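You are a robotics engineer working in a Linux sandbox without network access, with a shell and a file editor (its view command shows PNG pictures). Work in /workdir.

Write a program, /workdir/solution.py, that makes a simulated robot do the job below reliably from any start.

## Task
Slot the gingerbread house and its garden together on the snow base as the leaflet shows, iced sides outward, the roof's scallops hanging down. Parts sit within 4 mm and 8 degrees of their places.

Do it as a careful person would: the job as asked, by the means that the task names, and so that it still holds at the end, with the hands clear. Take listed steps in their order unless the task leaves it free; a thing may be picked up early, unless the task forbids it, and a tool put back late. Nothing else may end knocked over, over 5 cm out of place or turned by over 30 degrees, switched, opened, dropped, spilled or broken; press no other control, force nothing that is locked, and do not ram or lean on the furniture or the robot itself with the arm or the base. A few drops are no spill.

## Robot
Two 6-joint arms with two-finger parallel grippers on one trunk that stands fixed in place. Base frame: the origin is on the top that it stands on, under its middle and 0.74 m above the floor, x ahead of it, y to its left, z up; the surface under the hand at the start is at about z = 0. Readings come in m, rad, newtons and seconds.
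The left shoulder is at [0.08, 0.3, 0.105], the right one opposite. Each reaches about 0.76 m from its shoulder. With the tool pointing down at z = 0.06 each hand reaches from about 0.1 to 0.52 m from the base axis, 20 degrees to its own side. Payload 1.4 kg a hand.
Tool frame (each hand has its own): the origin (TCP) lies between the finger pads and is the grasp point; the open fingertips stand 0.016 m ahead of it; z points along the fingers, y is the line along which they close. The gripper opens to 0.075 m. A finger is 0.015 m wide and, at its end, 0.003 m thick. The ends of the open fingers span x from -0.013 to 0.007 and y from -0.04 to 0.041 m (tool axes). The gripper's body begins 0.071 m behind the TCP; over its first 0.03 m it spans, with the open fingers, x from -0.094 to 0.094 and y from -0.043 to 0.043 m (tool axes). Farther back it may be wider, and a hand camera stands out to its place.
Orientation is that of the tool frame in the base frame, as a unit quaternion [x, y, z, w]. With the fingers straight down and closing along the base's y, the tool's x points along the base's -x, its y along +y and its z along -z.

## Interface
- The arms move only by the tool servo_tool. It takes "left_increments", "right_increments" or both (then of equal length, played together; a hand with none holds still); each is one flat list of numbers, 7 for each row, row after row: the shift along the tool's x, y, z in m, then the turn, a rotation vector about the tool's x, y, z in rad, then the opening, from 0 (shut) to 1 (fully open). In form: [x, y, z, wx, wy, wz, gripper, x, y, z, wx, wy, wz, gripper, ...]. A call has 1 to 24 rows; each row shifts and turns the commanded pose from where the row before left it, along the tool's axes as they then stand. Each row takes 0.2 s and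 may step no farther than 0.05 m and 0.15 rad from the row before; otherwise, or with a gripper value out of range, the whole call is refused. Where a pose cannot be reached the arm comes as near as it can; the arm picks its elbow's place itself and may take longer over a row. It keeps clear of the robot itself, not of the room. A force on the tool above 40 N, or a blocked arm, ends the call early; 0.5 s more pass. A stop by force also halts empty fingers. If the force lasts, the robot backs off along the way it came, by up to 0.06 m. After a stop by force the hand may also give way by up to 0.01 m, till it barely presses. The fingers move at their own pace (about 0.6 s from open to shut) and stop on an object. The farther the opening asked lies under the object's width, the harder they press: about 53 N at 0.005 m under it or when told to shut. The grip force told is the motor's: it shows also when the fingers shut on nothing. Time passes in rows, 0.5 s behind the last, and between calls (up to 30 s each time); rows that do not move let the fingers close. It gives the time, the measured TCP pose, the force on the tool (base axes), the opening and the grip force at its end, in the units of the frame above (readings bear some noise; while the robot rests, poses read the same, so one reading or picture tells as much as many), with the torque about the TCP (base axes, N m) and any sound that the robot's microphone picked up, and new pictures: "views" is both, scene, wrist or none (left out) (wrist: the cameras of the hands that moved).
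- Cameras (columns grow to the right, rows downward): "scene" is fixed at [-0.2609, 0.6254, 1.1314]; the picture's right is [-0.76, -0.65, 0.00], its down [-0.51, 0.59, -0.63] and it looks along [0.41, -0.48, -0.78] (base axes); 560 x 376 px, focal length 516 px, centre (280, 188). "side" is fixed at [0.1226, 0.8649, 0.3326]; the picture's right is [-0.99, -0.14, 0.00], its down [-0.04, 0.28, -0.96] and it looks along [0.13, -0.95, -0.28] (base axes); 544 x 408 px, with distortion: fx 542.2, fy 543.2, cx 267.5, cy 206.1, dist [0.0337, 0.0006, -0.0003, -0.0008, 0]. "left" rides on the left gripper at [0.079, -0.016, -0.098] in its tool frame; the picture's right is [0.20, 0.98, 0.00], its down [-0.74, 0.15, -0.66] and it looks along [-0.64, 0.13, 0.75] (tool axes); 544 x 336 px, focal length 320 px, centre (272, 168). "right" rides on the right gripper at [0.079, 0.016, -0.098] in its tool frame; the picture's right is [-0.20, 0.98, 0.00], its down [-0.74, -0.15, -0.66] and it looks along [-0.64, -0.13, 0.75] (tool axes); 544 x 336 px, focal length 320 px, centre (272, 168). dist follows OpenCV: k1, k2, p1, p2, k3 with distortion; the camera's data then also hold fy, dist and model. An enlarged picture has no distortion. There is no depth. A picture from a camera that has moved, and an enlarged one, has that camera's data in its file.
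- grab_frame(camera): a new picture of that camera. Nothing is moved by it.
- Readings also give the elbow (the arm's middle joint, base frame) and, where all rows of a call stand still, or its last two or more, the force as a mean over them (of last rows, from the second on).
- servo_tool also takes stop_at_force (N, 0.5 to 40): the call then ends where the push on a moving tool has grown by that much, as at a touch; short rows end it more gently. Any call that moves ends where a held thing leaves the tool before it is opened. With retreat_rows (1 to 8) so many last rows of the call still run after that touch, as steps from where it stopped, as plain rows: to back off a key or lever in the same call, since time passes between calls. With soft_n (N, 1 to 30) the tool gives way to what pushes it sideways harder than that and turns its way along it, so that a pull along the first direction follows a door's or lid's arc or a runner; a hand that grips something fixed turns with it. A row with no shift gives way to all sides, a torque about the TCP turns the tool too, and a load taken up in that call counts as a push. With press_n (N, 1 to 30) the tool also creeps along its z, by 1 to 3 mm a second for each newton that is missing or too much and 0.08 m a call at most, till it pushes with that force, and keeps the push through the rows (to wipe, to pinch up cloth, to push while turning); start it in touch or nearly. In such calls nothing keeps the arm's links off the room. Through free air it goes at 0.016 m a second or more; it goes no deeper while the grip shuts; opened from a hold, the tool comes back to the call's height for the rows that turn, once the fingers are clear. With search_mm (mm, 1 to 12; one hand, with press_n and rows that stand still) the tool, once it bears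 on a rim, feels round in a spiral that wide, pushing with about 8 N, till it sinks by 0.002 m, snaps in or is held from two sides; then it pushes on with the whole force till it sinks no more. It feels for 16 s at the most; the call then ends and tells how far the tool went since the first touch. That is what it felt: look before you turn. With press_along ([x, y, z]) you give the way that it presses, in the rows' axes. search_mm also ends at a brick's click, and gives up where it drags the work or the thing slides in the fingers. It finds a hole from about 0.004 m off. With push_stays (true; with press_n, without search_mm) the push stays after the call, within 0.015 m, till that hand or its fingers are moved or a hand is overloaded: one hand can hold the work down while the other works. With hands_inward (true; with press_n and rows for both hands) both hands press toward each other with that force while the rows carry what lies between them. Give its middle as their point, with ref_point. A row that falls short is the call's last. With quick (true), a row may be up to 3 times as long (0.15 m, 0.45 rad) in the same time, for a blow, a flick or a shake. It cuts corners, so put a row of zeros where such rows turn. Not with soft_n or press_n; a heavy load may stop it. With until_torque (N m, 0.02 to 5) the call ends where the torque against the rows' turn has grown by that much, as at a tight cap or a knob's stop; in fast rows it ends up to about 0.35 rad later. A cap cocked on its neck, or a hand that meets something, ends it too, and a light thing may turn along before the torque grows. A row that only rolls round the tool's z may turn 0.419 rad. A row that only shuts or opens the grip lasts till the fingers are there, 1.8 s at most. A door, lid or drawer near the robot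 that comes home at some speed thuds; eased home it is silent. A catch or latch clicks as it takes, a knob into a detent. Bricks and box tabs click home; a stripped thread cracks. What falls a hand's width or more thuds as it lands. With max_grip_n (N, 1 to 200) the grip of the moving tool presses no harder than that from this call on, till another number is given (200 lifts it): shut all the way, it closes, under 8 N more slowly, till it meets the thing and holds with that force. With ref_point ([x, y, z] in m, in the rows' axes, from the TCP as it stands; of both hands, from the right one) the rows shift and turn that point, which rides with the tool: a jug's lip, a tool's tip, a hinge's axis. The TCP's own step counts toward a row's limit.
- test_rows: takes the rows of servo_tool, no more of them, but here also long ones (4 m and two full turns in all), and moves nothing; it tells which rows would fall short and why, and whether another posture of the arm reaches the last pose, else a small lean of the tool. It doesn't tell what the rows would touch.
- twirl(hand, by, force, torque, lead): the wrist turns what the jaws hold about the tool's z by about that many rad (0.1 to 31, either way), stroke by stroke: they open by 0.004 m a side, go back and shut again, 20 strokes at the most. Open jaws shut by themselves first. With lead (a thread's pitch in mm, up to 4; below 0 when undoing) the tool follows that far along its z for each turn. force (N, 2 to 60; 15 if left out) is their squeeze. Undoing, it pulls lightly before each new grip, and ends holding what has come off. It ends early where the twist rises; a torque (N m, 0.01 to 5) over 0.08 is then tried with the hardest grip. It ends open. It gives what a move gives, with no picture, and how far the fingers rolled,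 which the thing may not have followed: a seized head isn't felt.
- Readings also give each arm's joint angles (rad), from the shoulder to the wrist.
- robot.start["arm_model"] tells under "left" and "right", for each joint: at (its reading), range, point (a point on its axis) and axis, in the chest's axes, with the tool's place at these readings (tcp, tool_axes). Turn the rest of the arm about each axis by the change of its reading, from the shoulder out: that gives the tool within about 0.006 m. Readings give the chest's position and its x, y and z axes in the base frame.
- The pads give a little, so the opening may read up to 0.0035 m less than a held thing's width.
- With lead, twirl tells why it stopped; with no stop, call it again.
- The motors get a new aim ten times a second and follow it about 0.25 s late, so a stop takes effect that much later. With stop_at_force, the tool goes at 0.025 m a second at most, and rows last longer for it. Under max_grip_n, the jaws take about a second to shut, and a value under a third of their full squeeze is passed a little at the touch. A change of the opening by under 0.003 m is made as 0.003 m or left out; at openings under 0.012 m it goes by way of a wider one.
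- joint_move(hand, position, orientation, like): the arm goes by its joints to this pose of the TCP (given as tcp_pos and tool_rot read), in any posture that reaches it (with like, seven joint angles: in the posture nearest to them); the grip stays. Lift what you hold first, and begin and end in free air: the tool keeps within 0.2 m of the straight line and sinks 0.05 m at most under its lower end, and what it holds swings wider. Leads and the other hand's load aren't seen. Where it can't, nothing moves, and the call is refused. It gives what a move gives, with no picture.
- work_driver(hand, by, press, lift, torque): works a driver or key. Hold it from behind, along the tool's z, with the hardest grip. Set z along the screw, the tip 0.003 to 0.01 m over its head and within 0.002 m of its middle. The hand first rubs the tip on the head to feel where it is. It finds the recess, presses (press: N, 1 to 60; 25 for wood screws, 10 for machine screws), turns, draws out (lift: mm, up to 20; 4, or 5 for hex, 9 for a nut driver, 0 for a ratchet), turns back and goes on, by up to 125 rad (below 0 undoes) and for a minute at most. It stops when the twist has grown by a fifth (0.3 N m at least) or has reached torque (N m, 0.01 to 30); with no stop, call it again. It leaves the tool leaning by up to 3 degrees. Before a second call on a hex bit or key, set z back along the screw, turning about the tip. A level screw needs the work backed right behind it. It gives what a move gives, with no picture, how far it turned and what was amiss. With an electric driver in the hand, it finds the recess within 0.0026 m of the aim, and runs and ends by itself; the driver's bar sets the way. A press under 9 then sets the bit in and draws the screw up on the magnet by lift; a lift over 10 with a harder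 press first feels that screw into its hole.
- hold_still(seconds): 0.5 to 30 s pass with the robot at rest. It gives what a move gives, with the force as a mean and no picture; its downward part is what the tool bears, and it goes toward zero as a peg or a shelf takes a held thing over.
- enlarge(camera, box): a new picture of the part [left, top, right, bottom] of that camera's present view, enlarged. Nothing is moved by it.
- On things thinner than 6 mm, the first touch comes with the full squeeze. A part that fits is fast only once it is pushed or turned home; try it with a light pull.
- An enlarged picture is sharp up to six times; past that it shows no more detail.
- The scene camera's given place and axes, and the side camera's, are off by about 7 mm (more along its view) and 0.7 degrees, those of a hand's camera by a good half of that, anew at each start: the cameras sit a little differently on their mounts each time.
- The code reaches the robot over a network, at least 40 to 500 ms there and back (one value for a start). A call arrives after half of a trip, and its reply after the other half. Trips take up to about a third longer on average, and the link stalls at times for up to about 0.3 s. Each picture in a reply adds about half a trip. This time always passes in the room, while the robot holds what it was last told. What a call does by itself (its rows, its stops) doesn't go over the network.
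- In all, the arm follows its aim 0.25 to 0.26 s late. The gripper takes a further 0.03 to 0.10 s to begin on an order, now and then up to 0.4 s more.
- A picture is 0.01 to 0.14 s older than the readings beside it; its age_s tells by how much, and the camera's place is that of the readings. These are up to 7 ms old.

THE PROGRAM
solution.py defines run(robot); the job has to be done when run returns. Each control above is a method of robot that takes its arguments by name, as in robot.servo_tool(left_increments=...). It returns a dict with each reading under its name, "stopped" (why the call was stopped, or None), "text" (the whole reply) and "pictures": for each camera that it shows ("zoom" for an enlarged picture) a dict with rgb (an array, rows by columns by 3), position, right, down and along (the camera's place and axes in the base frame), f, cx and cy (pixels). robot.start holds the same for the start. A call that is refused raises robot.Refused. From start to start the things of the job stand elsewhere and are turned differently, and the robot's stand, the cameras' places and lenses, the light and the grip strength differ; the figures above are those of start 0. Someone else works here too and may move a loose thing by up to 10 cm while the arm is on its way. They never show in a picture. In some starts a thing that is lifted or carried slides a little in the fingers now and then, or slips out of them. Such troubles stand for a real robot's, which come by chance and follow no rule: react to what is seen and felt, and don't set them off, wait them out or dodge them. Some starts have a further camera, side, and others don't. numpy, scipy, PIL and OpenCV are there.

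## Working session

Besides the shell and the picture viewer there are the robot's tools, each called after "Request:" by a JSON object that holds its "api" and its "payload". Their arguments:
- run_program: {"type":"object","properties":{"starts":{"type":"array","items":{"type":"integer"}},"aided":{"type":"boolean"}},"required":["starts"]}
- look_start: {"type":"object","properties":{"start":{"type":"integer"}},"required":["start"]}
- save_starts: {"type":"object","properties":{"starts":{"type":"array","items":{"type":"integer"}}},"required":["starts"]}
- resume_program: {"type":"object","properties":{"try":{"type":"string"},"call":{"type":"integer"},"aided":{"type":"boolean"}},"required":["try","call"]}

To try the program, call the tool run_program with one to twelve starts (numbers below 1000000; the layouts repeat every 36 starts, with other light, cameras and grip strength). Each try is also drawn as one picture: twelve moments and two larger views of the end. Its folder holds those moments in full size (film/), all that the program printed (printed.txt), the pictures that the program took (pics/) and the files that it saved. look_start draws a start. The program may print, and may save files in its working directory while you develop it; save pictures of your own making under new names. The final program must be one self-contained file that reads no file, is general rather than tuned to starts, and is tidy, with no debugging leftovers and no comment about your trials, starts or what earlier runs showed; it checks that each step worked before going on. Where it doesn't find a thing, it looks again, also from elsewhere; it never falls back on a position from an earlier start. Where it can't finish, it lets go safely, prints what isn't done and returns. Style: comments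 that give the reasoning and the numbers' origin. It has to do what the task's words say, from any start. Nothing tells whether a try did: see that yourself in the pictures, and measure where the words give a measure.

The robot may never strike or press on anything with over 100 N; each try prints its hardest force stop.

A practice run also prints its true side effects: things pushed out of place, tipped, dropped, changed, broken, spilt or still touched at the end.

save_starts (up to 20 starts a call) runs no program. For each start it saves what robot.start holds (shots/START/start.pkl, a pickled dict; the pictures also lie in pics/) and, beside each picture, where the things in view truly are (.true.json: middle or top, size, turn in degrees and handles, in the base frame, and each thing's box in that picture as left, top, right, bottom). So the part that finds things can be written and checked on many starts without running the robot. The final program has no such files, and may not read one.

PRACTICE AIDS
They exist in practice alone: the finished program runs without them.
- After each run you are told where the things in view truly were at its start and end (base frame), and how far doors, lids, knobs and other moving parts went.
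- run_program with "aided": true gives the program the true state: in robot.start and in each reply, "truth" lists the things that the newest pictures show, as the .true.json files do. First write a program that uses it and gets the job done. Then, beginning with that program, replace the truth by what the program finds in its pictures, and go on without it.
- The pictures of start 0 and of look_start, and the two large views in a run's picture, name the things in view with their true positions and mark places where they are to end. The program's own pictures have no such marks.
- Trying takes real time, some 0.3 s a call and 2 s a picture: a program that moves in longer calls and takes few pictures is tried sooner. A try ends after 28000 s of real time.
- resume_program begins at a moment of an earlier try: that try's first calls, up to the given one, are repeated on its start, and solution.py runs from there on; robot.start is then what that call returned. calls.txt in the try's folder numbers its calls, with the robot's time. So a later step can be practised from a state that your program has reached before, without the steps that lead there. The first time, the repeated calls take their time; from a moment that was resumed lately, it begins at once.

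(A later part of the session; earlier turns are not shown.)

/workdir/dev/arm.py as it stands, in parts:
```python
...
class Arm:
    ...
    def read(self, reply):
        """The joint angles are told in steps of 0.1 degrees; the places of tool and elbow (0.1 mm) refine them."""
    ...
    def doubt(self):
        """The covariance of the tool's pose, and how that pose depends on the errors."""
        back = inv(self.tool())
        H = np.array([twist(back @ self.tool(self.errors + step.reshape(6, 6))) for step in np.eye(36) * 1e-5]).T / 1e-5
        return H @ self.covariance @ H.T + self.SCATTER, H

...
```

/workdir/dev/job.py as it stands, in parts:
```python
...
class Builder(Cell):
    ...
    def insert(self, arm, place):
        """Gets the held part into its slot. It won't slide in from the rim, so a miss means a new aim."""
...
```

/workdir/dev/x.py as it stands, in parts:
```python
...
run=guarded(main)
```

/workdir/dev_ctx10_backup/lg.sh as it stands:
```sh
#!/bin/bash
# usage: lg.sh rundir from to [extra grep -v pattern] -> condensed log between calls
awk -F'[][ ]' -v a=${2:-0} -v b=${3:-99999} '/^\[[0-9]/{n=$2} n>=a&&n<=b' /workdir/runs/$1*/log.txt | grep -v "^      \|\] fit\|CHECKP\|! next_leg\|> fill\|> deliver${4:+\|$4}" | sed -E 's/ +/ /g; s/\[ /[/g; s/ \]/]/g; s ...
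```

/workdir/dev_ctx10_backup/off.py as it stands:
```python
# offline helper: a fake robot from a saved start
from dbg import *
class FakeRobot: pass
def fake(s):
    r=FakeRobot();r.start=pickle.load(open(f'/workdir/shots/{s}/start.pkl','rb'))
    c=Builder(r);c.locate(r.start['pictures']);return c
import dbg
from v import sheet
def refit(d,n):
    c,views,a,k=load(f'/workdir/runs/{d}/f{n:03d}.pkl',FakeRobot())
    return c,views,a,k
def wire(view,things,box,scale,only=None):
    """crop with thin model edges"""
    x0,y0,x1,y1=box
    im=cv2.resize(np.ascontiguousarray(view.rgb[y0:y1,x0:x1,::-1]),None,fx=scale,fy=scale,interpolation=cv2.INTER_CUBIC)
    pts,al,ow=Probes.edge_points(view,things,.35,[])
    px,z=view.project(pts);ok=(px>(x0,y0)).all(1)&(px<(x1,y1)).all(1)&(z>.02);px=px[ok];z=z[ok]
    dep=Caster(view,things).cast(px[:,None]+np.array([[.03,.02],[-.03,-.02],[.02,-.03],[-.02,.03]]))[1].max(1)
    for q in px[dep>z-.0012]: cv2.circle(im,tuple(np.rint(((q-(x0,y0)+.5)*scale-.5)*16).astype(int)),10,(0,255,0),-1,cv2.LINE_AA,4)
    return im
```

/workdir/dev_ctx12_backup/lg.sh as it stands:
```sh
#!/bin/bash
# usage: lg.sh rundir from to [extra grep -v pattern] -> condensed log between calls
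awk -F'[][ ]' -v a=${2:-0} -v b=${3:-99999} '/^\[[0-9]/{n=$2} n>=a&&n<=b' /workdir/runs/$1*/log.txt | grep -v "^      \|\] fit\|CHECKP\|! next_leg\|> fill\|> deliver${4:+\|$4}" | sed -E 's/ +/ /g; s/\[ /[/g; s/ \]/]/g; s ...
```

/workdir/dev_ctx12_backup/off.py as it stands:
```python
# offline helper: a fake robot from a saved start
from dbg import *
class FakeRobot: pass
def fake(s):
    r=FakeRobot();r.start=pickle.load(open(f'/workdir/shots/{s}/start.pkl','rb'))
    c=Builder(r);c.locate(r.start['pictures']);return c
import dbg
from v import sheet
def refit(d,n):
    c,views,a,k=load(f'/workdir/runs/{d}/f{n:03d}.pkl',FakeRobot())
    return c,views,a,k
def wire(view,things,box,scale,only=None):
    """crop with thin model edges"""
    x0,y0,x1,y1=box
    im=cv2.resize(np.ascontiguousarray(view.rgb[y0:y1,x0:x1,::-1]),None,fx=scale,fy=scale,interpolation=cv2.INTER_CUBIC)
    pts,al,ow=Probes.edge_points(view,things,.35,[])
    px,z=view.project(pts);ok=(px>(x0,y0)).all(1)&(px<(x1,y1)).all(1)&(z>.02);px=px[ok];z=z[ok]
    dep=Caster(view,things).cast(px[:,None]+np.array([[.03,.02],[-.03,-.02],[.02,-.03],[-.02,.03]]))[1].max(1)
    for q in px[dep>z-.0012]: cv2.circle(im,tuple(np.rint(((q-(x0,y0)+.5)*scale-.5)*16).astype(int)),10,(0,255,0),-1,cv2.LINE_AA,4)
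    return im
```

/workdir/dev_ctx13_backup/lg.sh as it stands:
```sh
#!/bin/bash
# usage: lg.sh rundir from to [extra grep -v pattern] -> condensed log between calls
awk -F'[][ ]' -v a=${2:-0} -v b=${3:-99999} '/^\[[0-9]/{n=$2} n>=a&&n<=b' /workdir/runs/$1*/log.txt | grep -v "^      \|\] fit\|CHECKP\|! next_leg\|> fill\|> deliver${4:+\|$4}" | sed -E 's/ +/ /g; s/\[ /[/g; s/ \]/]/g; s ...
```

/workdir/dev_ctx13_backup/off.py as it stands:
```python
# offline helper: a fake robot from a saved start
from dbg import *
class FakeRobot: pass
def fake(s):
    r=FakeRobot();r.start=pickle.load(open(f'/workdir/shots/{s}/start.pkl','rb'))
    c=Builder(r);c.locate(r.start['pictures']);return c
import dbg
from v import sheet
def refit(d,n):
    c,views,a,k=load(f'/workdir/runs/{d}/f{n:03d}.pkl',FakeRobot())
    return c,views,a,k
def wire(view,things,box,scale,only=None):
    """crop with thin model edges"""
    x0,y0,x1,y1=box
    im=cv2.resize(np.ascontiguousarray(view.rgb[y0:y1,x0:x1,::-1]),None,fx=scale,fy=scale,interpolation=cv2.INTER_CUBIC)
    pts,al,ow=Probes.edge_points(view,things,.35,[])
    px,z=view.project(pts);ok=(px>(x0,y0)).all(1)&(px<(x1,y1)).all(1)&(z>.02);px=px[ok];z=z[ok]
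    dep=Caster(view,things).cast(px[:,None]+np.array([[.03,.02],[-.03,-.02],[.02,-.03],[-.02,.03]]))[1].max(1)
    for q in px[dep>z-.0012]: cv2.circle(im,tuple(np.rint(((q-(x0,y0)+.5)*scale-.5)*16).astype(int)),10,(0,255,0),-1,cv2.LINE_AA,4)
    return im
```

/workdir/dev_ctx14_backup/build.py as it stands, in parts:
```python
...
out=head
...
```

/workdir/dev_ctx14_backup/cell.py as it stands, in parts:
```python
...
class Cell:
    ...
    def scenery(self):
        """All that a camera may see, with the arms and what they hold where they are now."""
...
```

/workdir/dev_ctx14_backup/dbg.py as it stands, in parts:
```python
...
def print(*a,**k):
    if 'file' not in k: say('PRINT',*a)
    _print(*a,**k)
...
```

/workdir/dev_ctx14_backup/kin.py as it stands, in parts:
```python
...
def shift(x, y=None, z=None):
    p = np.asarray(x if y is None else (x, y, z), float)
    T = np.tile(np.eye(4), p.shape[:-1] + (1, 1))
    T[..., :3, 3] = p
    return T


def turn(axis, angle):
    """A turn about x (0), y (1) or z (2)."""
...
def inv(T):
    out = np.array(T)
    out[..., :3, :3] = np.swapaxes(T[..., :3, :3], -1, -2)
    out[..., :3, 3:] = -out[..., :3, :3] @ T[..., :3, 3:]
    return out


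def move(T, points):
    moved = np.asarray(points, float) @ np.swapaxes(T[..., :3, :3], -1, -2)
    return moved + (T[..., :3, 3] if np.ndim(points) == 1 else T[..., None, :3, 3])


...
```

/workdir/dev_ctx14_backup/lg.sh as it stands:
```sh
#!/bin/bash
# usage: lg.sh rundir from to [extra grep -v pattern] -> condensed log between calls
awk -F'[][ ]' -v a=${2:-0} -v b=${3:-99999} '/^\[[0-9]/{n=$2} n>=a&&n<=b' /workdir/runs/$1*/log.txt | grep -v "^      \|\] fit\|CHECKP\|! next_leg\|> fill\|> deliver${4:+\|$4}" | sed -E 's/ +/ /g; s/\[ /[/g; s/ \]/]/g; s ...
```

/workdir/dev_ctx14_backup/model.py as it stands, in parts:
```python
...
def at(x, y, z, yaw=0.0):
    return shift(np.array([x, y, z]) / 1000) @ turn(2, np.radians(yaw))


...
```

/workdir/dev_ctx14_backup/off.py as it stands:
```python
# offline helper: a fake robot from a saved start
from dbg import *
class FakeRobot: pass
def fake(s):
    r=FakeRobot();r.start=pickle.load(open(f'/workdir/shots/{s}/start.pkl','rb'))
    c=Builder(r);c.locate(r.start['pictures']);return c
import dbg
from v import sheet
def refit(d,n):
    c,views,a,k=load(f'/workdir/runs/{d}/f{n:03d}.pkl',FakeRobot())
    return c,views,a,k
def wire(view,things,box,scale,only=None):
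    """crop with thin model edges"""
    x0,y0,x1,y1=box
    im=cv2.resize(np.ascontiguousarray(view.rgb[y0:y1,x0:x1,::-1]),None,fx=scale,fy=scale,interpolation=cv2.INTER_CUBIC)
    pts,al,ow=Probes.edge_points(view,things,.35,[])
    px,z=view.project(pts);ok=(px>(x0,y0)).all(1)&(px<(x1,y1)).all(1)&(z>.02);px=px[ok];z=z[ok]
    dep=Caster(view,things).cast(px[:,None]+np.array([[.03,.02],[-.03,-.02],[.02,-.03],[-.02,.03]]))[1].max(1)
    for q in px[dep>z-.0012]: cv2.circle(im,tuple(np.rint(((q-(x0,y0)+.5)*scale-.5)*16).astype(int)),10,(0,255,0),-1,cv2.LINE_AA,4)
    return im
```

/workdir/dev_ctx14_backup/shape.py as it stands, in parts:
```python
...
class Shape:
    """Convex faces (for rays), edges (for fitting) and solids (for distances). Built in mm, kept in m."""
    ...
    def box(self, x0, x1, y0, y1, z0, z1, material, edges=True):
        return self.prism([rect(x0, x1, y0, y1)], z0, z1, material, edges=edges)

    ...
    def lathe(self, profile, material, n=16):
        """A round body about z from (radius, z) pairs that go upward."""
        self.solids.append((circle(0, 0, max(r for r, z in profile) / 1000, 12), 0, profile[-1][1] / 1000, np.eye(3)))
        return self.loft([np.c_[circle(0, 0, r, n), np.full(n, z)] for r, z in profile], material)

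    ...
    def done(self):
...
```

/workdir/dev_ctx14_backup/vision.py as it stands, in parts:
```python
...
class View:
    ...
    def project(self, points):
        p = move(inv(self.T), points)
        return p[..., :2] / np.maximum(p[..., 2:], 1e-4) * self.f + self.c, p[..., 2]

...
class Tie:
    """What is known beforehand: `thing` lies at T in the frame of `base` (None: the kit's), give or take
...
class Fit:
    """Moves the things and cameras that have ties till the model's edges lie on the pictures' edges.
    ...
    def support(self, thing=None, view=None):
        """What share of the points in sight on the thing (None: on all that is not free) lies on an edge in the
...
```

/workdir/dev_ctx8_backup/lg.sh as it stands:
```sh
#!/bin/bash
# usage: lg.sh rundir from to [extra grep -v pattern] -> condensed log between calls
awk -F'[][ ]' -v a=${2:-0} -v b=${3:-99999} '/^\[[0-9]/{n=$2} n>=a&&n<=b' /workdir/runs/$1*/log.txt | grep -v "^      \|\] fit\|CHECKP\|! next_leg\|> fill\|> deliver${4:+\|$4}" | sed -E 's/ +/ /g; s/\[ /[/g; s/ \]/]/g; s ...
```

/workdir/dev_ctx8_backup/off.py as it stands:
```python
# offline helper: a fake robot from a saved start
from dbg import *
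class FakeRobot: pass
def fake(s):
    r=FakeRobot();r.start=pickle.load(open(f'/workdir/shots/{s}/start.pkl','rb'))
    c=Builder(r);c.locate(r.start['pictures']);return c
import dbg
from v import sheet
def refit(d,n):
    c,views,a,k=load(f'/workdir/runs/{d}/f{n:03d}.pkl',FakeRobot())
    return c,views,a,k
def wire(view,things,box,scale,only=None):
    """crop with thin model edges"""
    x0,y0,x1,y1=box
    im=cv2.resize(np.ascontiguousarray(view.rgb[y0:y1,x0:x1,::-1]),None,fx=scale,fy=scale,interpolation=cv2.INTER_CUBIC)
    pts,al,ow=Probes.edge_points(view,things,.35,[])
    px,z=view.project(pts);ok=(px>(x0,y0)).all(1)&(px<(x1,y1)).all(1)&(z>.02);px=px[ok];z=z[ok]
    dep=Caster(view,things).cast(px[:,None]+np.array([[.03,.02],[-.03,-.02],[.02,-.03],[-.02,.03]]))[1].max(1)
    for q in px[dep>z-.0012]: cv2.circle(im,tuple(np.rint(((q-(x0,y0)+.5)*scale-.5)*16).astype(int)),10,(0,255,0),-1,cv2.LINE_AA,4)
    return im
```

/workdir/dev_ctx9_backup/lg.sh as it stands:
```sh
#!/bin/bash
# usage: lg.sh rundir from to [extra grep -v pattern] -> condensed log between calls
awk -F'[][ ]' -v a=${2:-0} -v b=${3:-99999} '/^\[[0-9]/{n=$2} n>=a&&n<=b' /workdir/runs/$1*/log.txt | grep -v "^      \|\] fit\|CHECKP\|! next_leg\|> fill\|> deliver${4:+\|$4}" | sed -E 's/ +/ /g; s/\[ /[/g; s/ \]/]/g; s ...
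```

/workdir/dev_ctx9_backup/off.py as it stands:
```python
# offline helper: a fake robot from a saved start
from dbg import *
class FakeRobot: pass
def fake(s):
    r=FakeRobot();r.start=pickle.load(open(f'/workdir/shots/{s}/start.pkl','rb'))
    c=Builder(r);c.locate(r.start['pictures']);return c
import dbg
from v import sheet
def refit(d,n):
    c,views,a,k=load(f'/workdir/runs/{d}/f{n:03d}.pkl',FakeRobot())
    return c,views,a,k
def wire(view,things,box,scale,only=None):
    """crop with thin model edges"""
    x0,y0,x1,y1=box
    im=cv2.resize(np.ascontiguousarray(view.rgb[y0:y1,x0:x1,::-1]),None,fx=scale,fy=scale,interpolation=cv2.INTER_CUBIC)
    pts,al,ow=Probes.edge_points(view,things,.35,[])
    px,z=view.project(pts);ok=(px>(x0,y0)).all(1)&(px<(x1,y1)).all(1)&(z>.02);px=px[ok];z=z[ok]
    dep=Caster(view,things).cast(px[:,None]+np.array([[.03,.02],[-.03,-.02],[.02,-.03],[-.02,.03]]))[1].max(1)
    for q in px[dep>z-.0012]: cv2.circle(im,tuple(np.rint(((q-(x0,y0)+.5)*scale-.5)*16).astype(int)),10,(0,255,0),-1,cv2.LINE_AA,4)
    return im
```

```bash
cd /workdir/dev; ./lg.sh 063_start18 618 1100 "polish\|settle\|WARN\|> look" | head -120
```

```text
618 ===== back gumdrop
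618 > next_leg (0) back gumdrop right [511.9 -306.4 8.7] [-32. 90. -28.9] -> rest [320.4 -340. 17.9] [-180. 90. 0.] grasp [-16.9 -4.5 10.3] [90. -0. 1
629 > approach (11) right tcp [523.2 -313.9 43.] [179.9 -15.1 92.4] open 34.9 F0.0 
630 SLIDEMISS 4.2 right None [0.2 -0.2 1.6]
635 > pinch (2) right tcp [523.1 -310.1 24.] [-179.8 -15. 92.4] open 20.9 F3.7 3.70
635 > take (6) right tcp [523.1 -310.1 24.] [-179.8 -15. 92.4] open 20.9 F3.7 
636 > lift (1) right tcp [522.9 -309.8 39.5] [-179.7 -15. 92.3] open 20.9 F4.2 
645 > bring (9) r tips [-1.6 1. 12.4 -1.6 1. 12.4] rot [0.6 0.4 -0.3] F3.6 f[-0.1 -0.3 -0.3] 
661 > dip (1) r tips [-0.4 -0.2 -0.7 -0.4 -0.2 -0.7] rot [0. 1.3 -0.1] F3.9 f[-2.1 0.5 2.5] 
664 > insert (19) r tips [-0.4 -0.2 -0.7 -0.4 -0.2 -0.7] rot [0. 1.3 -0.1] F3.9 f[-2.1 0.5 2.5] True
666 > next_leg (0) back gumdrop right [320.4 -340. 17.9] [-180. 90. 0.] -> back gumdrop [426. 25. 141.3] [0. 0. 0.] grasp [-9.2 0. 21.2] [180. -45. 0.
674 > likeness (0) gumdrop [321.5 -339.8 17.9] [-10.7 90. 168.5] 0.40
675 > approach (9) right tcp [283.8 -339. 42.5] [-179.8 44.7 179.7] open 30.8 F0.0 
680 > pinch (2) right tcp [300.6 -339.5 27.] [-180. 44.9 179.4] open 16.4 F3.6 3.60
680 > take (5) right tcp [300.6 -339.5 27.] [-180. 44.9 179.4] open 16.4 F3.6 
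681 > lift (1) right tcp [299.4 -339.4 38.9] [179.9 44.5 179.2] open 16.4 F3.7 
691 > bring (10) r tips [-0.2 -2.2 18.7 -0.2 -2.2 18.7] rot [-2.2 -0.2 -0.1] F3.5 f[0.9 0.1 -0.4] 
710 > dip (1) r tips [0.7 0.3 1.1 0.7 0.3 1.1] rot [-1.1 1.4 0.1] F4.1 f[-3.9 -1.1 0.7] 
713 > insert (22) r tips [0.7 0.1 1.2 0.7 0.1 1.2] rot [-1.4 1.4 0.1] F4.1 f[-3.9 -1.1 0.7] True
718 > inspect (3) right tcp [434.4 -0. 175.6] [-177. -46.6 102.6] open 31.3 F0.1 
718 ===== front gumdrop
718 > next_leg (0) front gumdrop right [205.4 -352.1 8.7] [-149.9 90. 24.8] -> rest [320.4 -340. 17.9] [-180. 90. 0.] grasp [-17.5 0. 10.3] [-90. 0. -
727 > approach (9) right tcp [195.3 -350.8 43.1] [-179.9 -0.1 82.8] open 35.5 F0.1 
732 > pinch (2) right tcp [194.6 -352.4 25.9] [-179.8 -0.1 80.9] open 20.7 F0.8 0.80
735 > pinch (2) right tcp [194.6 -352.3 25.9] [-179.8 -0.1 80.9] open 20.3 F2.8 2.80
735 > take (8) right tcp [194.6 -352.3 25.9] [-179.8 -0.1 80.9] open 20.3 F2.8 
736 > lift (1) right tcp [194.3 -352.9 39.2] [-179.6 -0.2 80.6] open 20.3 F2.5 
744 > bring (8) r tips [0.4 -0.4 14.3 0.4 -0.4 14.3] rot [0.2 -0.1 -0.1] F2.9 f[0.1 0.3 0.1] 
757 > dip (1) r tips [-0.7 -0. -0.7 -0.7 -0. -0.7] rot [0.5 1.2 -0.1] F3.0 f[-3.2 1.3 4.4] 
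760 > insert (16) r tips [-0.6 -0.1 -0.3 -0.6 -0.1 -0.3] rot [0.5 1.2 -0.1] F3.0 f[-3.2 1.3 4.4] True
762 > next_leg (0) front gumdrop right [320.4 -340. 17.9] [-180. 90. 0.] -> front gumdrop [364. 25. 141.3] [0. 0. 0.] grasp [-9.2 0. 21.2] [180. -45. 
770 ! approach Stopped ['the part has moved'] 
770 PRINT front gumdrop: the part has moved
770 > next_leg (0) front gumdrop right [327.1 -341.3 15.1] [-1.5 88.7 177.3] -> rest [320.4 -340. 17.9] [-180. 90. 0.] grasp [-17.5 0. 10.3] [-90. 0. 
776 > approach (6) right tcp [309.7 -342.5 47.8] [-178.3 -0.2 89.] open 35.3 F0.0 
778 ! take Stopped ['the part has moved'] 
780 PRINT front gumdrop: the part has moved
780 > next_leg (0) front gumdrop right [319. -342.9 15.2] [-1.8 88.7 174.2] -> rest [320.4 -340. 17.9] [-180. 90. 0.] grasp [-17.5 0. 10.3] [90. 0. 90
785 > likeness (0) gumdrop [320.5 -340. 15.2] [-1.5 88.7 177.2] 0.49
787 > approach (7) right tcp [310.8 -339.8 49.6] [178.7 0.2 -91.3] open 35.3 F0.2 
792 > pinch (2) right tcp [310.9 -339.3 32.6] [178.7 0.1 -90.8] open 20.9 F2.9 2.90
792 > take (5) right tcp [310.9 -339.3 32.6] [178.7 0.1 -90.8] open 20.9 F2.9 
793 > lift (1) right tcp [311.1 -339.4 45.3] [178.7 0.1 -90.9] open 20.9 F3.4 
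801 > bring (8) r tips [-1.7 -0.3 13.8 -1.7 -0.3 13.8] rot [-0.2 0.5 -0.] F2.6 f[-0.5 1.8 0.6] 
814 > dip (1) r tips [-0.7 -0.3 -0.9 -0.7 -0.3 -0.9] rot [-0.2 1.3 -0.] F2.8 f[-2.3 1. 2.7] 
817 > insert (16) r tips [-0.7 -0.3 -0.9 -0.7 -0.3 -0.9] rot [-0.2 1.3 -0.] F2.8 f[-2.3 1. 2.7] True
819 > next_leg (0) front gumdrop right [320.4 -340. 17.9] [-180. 90. 0.] -> front gumdrop [364. 25. 141.3] [0. 0. 0.] grasp [-9.2 0. 21.2] [180. -45. 
827 ! approach Stopped ['the part has moved'] 
827 PRINT front gumdrop: the part has moved
827 > next_leg (0) front gumdrop right [327.2 -341. 14.9] [-2.3 89.1 175.9] -> rest [320.4 -340. 17.9] [-180. 90. 0.] grasp [-17.5 0. 10.3] [90. 0. 90
832 ! approach Stopped ['the part has moved'] 
832 PRINT front gumdrop: the part has moved
832 > next_leg (0) front gumdrop right [320.2 -338.2 14.] [2.9 89.5 -175.6] -> rest [320.4 -340. 17.9] [-180. 90. 0.] grasp [-13. 0. 12.] [180. -90. 0
837 > approach (5) right tcp [308.6 -341. 48.9] [180. -0.5 178.7] open 30.8 F0.0 
839 ! take Stopped ['the part has moved'] 
841 PRINT front gumdrop: the part has moved
841 ===== chimney
841 > next_leg (0) chimney right [438.6 -407.8 10.1] [17.4 89.7 -71.2] -> rest [245. -358. 18.9] [-90. 90. 0.] grasp [-12. 0. 14.] [-0. 90. 0.] w20
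846 > approach (5) right tcp [437.8 -421.9 44.8] [-179.6 0.5 91.3] open 33.8 F0.0 
851 > pinch (2) right tcp [439.7 -422. 21.4] [179.7 0.8 91.6] open 19.8 F5.6 5.60
851 > take (5) right tcp [439.7 -422. 21.4] [179.7 0.8 91.6] open 19.8 F5.6 
852 > lift (1) right tcp [439.2 -422.1 33.5] [179.8 0.7 91.7] open 19.8 F5.4 
871 > bring (19) r tips [-1.6 1. 12.1 -1.6 1. 12.2] rot [0.2 0.2 0.] F5.7 f[0.2 0.1 0.1] 
884 > dip (1) r tips [0. -0.3 -1.2 0. -0.2 -0.4] rot [-0.1 1.9 -0.1] F5.3 f[-2.7 0.7 4.7] 
887 > insert (16) r tips [0. -0.3 -1.2 0. -0.2 -0.4] rot [-0.1 1.9 -0.1] F5.3 f[-2.7 0.7 4.7] True
889 > next_leg (0) chimney right [245. -358. 18.9] [-90. 90. 0.] -> chimney [395. 25. 141.3] [0. 0. 0.] grasp [-11.6 0. 23.1] [-180. 75. -180.] w20
897 > approach (8) right tcp [244.8 -327.3 55.3] [179.7 -14.9 -90.7] open 33.8 F0.0 
904 > pinch (2) right tcp [245. -334.3 30.1] [179.7 -15.3 -90.3] open 20.0 F5.2 5.20
904 > take (7) right tcp [245. -334.3 30.1] [179.7 -15.3 -90.3] open 20.0 F5.2 
905 > lift (1) right tcp [245.3 -334.6 43.3] [179.6 -15.5 -90.1] open 20.0 F5.4 
913 > bring (8) r tips [0.2 -1.4 18.7 0.5 -1.4 18.7] rot [-0.1 0.1 -0.8] F5.0 f[-0.1 -0.3 0.8] 
930 > dip (1) r tips [0.2 0.4 0.1 0.2 0.4 -0.2] rot [-0.6 1.9 0.1] F5.1 f[-2.7 -2. 1.1] 
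933 > insert (20) r tips [-0.1 0.5 -0.1 -0.1 0.5 -0.1] rot [-0.2 1.9 0.] F5.1 f[-2.7 -2. 1.1] True
935 SLIDEMISS 4.1 right None [-1.6 1.5 -3.4]
938 > inspect (3) right tcp [399.3 -12. 168.4] [171.8 73.9 -97.3] open 33.8 F0.0 
938 ===== left stick
938 > next_leg (0) left stick right [385. -345. 12.] [0. 0. 0.] -> left stick [302. 51. 17.] [0. 0. 0.] grasp [-2.1 -2.1 47.2] [180. -30. 45.] w10
945 > likeness (0) stick [385.1 -345.2 12.] [0. 0.4 0.] 0.17
946 > approach (8) right tcp [369.9 -359.4 91.3] [-179.7 -30.1 45.1] open 23.8 F0.0 
950 > take (4) right tcp [384.1 -347.1 59.3] [-179.8 -29.9 44.8] open 9.0 F16.5 
951 > lift (1) right tcp [384.4 -347.1 86.7] [-179.7 -29.9 44.6] open 9.0 F16.6 
962 > bring (11) r tips [0.4 -0.7 21.5 0.4 -0.7 21.5] rot [-0.9 -0.7 0.2] F16.2 f[0.8 0.1 -0.5] 
978 > dip (1) r tips [-0.3 -1.1 4.7 -0.3 -1.1 4.7] rot [-1.1 0.5 -0.1] F17.2 f[-0.4 -2.2 0.2] 
982 > dip (1) r tips [-0.4 -1.5 -0.3 -0.4 -1.5 -0.3] rot [-1.7 0.7 -0.1] F17.2 f[-0.8 -3.7 1.5] 
985 > insert (23) r tips [-0.4 -1.5 -0.3 -0.4 -1.5 -0.3] rot [-1.7 0.7 -0.1] F17.2 f[-0.8 -3.7 1.5] True
991 > inspect (3) right tcp [285.5 62.2 97.9] [-176.4 -27.2 -31.6] open 23.9 F0.1 
991 ===== right stick
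991 > next_leg (0) right stick right [455. -345. 12.] [0. 0. 0.] -> right stick [302. -1. 17.] [0. 0. 0.] grasp [-0.8 -1.3 47.8] [180. -15. 60.] w10
1003 > approach (12) right tcp [449.4 -354.5 95.7] [-179.9 -14.9 60.] open 23.9 F0.1 
1008 > take (5) right tcp [453.9 -346.2 59.] [-179.3 -14.8 59.8] open 9.4 F6.5 
1009 > lift (1) right tcp [453.5 -345.6 86.6] [-179. -14.8 59.7] open 9.4 F6.6 
1023 > bring (14) r tips [-1.1 -0.5 22.3 -1.1 -0.5 22.3] rot [-0.1 0.2 0.3] F6.5 f[0.2 0.1 0.5] 
1043 > dip (1) r tips [-0.1 -1.1 4. -0.1 -1.1 4.] rot [-1.7 0.3 0.1] F6.4 f[-0.3 -0.7 0.4] 
1047 > dip (1) r tips [-0.5 -1.2 -0.5 -0.5 -1.2 -0.5] rot [-2.2 0.5 0.1] F6.7 f[-0.4 -0.3 2.9] 
1050 > insert (27) r tips [-0.5 -1. -0.6 -0.5 -1. -0.6] rot [-2.1 0.5 0.1] F6.7 f[-0.4 -0.3 2.9] True
1056 > inspect (3) right tcp [293.6 6.2 98.1] [177.7 -14.9 -29.3] open 24.5 F0.0 
1076 > likeness (0) wall [394.2 69.8 17.1] [0.1 -0.4 -89.6] 0.08
1076 > review (20) 
1076 PRINT ['front gumdrop', 'tree', 'man', 'left fence', 'right fence']
1076 END cpu 250
```

```bash
cd /workdir/dev; grep -A1 "^\[\(674\|677\|770\|775\|778\|785\|827\|832\) .*fit" ../runs/063_start18/log.txt | cut -c1-170; cat > /tmp/h10.py <<'E'
import sys,re,warnings;sys.path.insert(0,'/workdir/dev');warnings.simplefilter('ignore')
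from off import *
ims=[]
for n in map(int,sys.argv[2:]):
    c,views,a,k=refit(sys.argv[1],n);v=views[0];part=a[0].thing;c.scenery()
    part.T=at(320.4,-340,17.9)@turn(2,np.pi)@turn(1,np.pi/2)
    px,_=v.project(move(part.T,part.shape.middle)[None]);x,y=px[0].astype(int);box=(max(x-35,0),max(y-35,0),x+35,y+35)
    raw=cv2.resize(np.ascontiguousarray(v.rgb[box[1]:box[3],box[0]:box[2],::-1]),(350,350),interpolation=cv2.INTER_CUBIC)
    ims.append(np.vstack([raw,cv2.resize(wire(v,c.kit+[part],box,5),(350,350))]))
cv2.imwrite('/tmp/a.png',np.hstack(ims))
E
python3 /tmp/h10.py 063_start18 $(grep -o "^\[\(674\|770\|775\|778\) .*fit [0-9]*" ../runs/063_start18/log.txt | awk '{print $NF}')
```

```text
[674 1048] fit 7 0.4s x2 share 0.44 | right f320 0.69 d[-0.7 -0.2  0.3  2.1 -0.3  0.7]
      gumdrop 0.44 at [ 321.5 -339.8   17.9] [-10.7  90.  168.5] sd [ 0.4  0.4  1.5 24.7  9.8 10. ]
--
[677 1051] fit 8 0.4s x2 share 0.32 | right f320 0.65 d[-0.4 -0.2  0.2 -0.3 -1.5 -1.2]
      gumdrop 0.31 at [ 321.5 -339.8   17.9] [-10.7  90.  168.5] sd [ 0.4  0.8  2.  45.6  9.9 10. ]
--
[770 1243] fit 20 0.4s x2W share 0.65 | right f320 0.68 d[-0.2  0.   0.3  1.2  0.6 -0.6]
      gumdrop 0.65 at [ 327.1 -341.3   15.1] [ -1.5  88.7 177.3] sd [ 0.7  0.6  3.1 28.9 26.  39.1]
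--
[775 1277] fit 21 0.1s x1 share 0.70 | right f320 0.83 d[ 0.2 -0.3  0.  -1.3 -0.9 -0.4]
      gumdrop 0.70 at [ 319.2 -342.2   15.2] [ -2.   88.7 177.6] sd [ 0.5  0.5  0.2 39.9  9.9 10. ]
--
[778 1279] fit 22 0.2s x1 share 0.88 | right f320 0.80 d[ 0.3  0.4 -0.4 -0.7 -0.8  0.3]
      gumdrop 0.88 at [ 319.  -342.9   15.2] [ -1.8  88.7 174.2] sd [ 0.5  0.4  0.2 24.9  9.5 10. ]
--
[785 1315] fit 23 0.5s x2 share 0.44 | right f320 0.78 d[-0.6 -0.1 -0.1  1.2 -1.1 -1.9]
      gumdrop 0.44 at [ 320.5 -340.    15.2] [ -1.5  88.7 177.2] sd [ 0.5  0.7  0.3 55.9  9.9 10.1]
--
[827 1397] fit 29 0.4s x2W share 0.64 | right f320 0.69 d[-0.4 -0.2  0.2  1.9  0.2  0.8]
      gumdrop 0.64 at [ 327.2 -341.    14.9] [ -2.3  89.1 175.9] sd [ 0.6  0.4  2.6 25.5 26.2 38.7]
--
[832 1429] fit 30 0.4s x2W share 0.70 | right f320 0.78 d[-0.1 -0.2 -0.2  0.7 -0.9  0.4]
      gumdrop 0.70 at [ 320.2 -338.2   14. ] [   2.9   89.5 -175.6] sd [ 1.4  1.   0.3 50.9 35.8 39.7]
```

View /tmp/a.png

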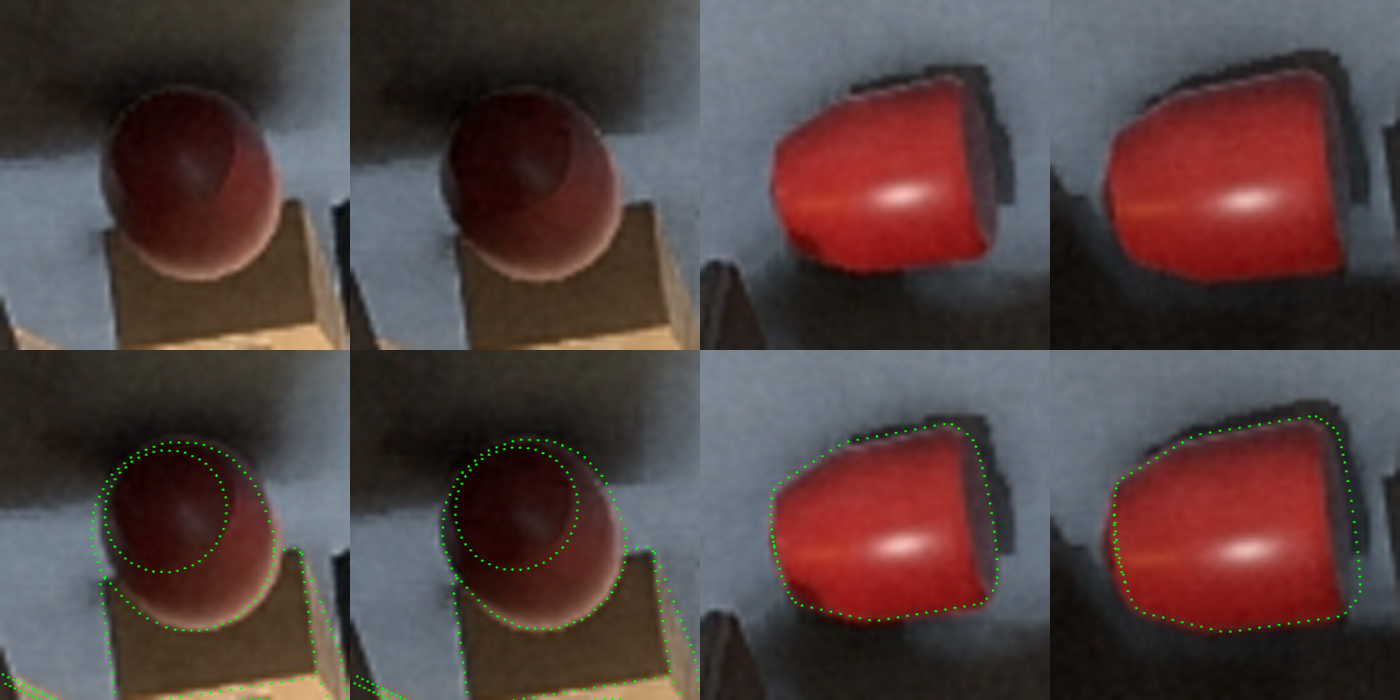

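```bash
cd /workdir/dev; grep -o '"name": "gumdrop"[^}]*' ../shots/18/pics/000_right.true.json ../shots/13/pics/000_right.true.json | cut -c1-220; grep -n "def lathe" -A16 shape.py; cat > /tmp/h11.py <<'E'
import sys,re,glob,warnings;sys.path.insert(0,'/workdir/dev');warnings.simplefilter('ignore')
from off import *
data=[]
for d in ('063_start18','061_start3','061_start13','061_start15','061_start17','061_start14'):
    t=open(f'/workdir/runs/{d}/log.txt').read()
    for m in re.finditer(r'\] fit (\d+) [^\n]*\n      gumdrop ([\d.]+) at \[([^\]]*)\][^\n]*\n',t):
        if float(m.group(3).split()[2])<20 and 'seat' not in m.group(0) and float(m.group(2))>.3:
            c,views,a,k=refit(d,int(m.group(1)));c.scenery()
            if len(views)==1: data.append((c,views,a[0]))
print(len(data))
def score(prof,lie):
    sh=Shape().lathe(prof,'red').done();out=[]
    for c,views,tie in data:
        p=tie.thing;p.shape=sh;arm=[a for a in c.arms.values() if a.body is views[0].mount][0]
        T=tie.T.copy();g=0.009 if T[2,3]>(0.012 if T[2,2]<.5 else .005) else 0
        T[2,3]=g+(lie if T[2,2]<.5 else 0);p.T=T;things=c.scenery()
        t=Tie(p,None,T,[.003,.003,.0001,.01,.01,.1 if T[2,2]<.5 else .002],inv(T)@shift(move(T,sh.middle)))
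        f=Fit([(views[0],things)],[t,Tie(arm.body,None,arm.body.T,arm.doubt()[0])]).run();out.append((f.support(p),T[2,2]<.5))
    o=np.array(out);return o[o[:,1]==0,0].mean().round(3),o[o[:,1]==1,0].mean().round(3)
for prof,lie in eval(sys.argv[1]): print(prof,lie,'%.3f %.3f'%score(prof,lie/1000),flush=True)
E
python3 /tmp/h11.py "[([(7.5,0),(8.9,1.5),(8.9,12),(6,19.5),(1.5,20.7)],8.9),([(7.5,0),(8.9,1.5),(8.9,12),(6,19.5),(1.5,20.7)],8.3),([(7.5,0),(8.6,1.2),(8.6,12),(5.6,19.5),(1.5,20.7)],8.4),([(8,0),(8.9,1),(8.4,12),(5.4,19.3),(1.5,20.7)],8.4),([(8,0),(8.7,1),(8.2,12),(5,19.3),(1.5,20.7)],8.4),([(8.5,0),(9,0.6),(8.3,12),(5.3,19),(0.5,21)],8.4)]"
```

```text
../shots/18/pics/000_right.true.json:"name": "gumdrop", "centre": [0.195, -0.351, 0.008], "size": [0.018, 0.018, 0.021], "yaw": 83.0, "tilt": 92, "foot_top_z": [-0.005, 0.021]
../shots/18/pics/000_right.true.json:"name": "gumdrop", "centre": [0.523, -0.306, 0.008], "size": [0.018, 0.018, 0.021], "yaw": 101.0, "tilt": 92, "foot_top_z": [-0.003, 0.02], "box": [273, 179, 294, 204]
../shots/13/pics/000_right.true.json:"name": "gumdrop", "centre": [0.303, -0.301, 0.02], "size": [0.018, 0.018, 0.021], "yaw": 26.0, "tilt": 0, "foot_top_z": [0.009, 0.03]
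../shots/13/pics/000_right.true.json:"name": "gumdrop", "centre": [0.489, -0.304, 0.02], "size": [0.018, 0.018, 0.021], "yaw": 13.0, "tilt": 0, "foot_top_z": [0.009, 0.03], "box": [269, 143, 291, 171]
144:    def lathe(self, profile, material, n=16):
145-        """A round body about z from (radius, z) pairs that go upward."""
146-        self.solids.append((circle(0, 0, max(r for r, z in profile) / 1000, 12), 0, profile[-1][1] / 1000, np.eye(3)))
147-        return self.loft([np.c_[circle(0, 0, r, n), np.full(n, z)] for r, z in profile], material)
148-
149-    def patch(self, loop, z, material, frame=np.eye(3)):
150-        """A flat mark on a face."""
151-        corners = np.c_[loop, np.full(len(loop), z)] @ frame.T
152-        for piece in trapezoids([loop]):
153-            self.face(np.c_[piece, np.full(4, z)] @ frame.T, material)
154-        for a, b in zip(corners, np.roll(corners, -1, 0)):
155-            self.edge(a, b, frame[:, 2], frame[:, 2])
156-        return self
157-
158-    def line(self, points, z, width, material, frame=np.eye(3), edges=True):
159-        """A piped or printed line on a face; it is fitted along its middle."""
160-        points = np.c_[points, np.full(len(points), z)] @ frame.T
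40
[(7.5, 0), (8.9, 1.5), (8.9, 12), (6, 19.5), (1.5, 20.7)] 8.9 0.546 0.606
[(7.5, 0), (8.9, 1.5), (8.9, 12), (6, 19.5), (1.5, 20.7)] 8.3 0.546 0.610
[(7.5, 0), (8.6, 1.2), (8.6, 12), (5.6, 19.5), (1.5, 20.7)] 8.4 0.686 0.574
[(8, 0), (8.9, 1), (8.4, 12), (5.4, 19.3), (1.5, 20.7)] 8.4 0.668 0.575
[(8, 0), (8.7, 1), (8.2, 12), (5, 19.3), (1.5, 20.7)] 8.4 0.680 0.569
[(8.5, 0), (9, 0.6), (8.3, 12), (5.3, 19), (0.5, 21)] 8.4 0.646 0.551
```

```bash
cd /workdir/dev; wc -l *.py | head -30; grep -n "gumdrop" model.py | head; grep -n "LYING" *.py | head -20
```

```text
   309 arm.py
    16 build.py
    41 cal.py
     9 calp.py
   323 cell.py
   157 dbg.py
   515 job.py
   115 kin.py
   138 model.py
    20 off.py
   166 plan.py
     8 sh.py
   205 shape.py
    12 t.py
    16 tc.py
    49 v.py
   399 vision.py
    11 x.py
     4 x_full.py
    24 x_grip056.py
    11 x_res.py
  2548 total
84:    gumdrop=Shape().lathe([(7.5, 0), (8.9, 1.5), (8.9, 12), (6, 19.5), (1.5, 20.7)], 'red').done(),
94:SWEETS = ('gumdrop', 'gumdrop', 'chimney')  # these are strewn about
cell.py:11:LYING = [0.003, 0.003, 0.0005, 0.01, 0.01, 0.1]  # a loose part on the ground
cell.py:132:        spread = LYING[:5] + [0.002] if part.name == 'gumdrop' and part.T[2, 2] > 0.95 else LYING
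```

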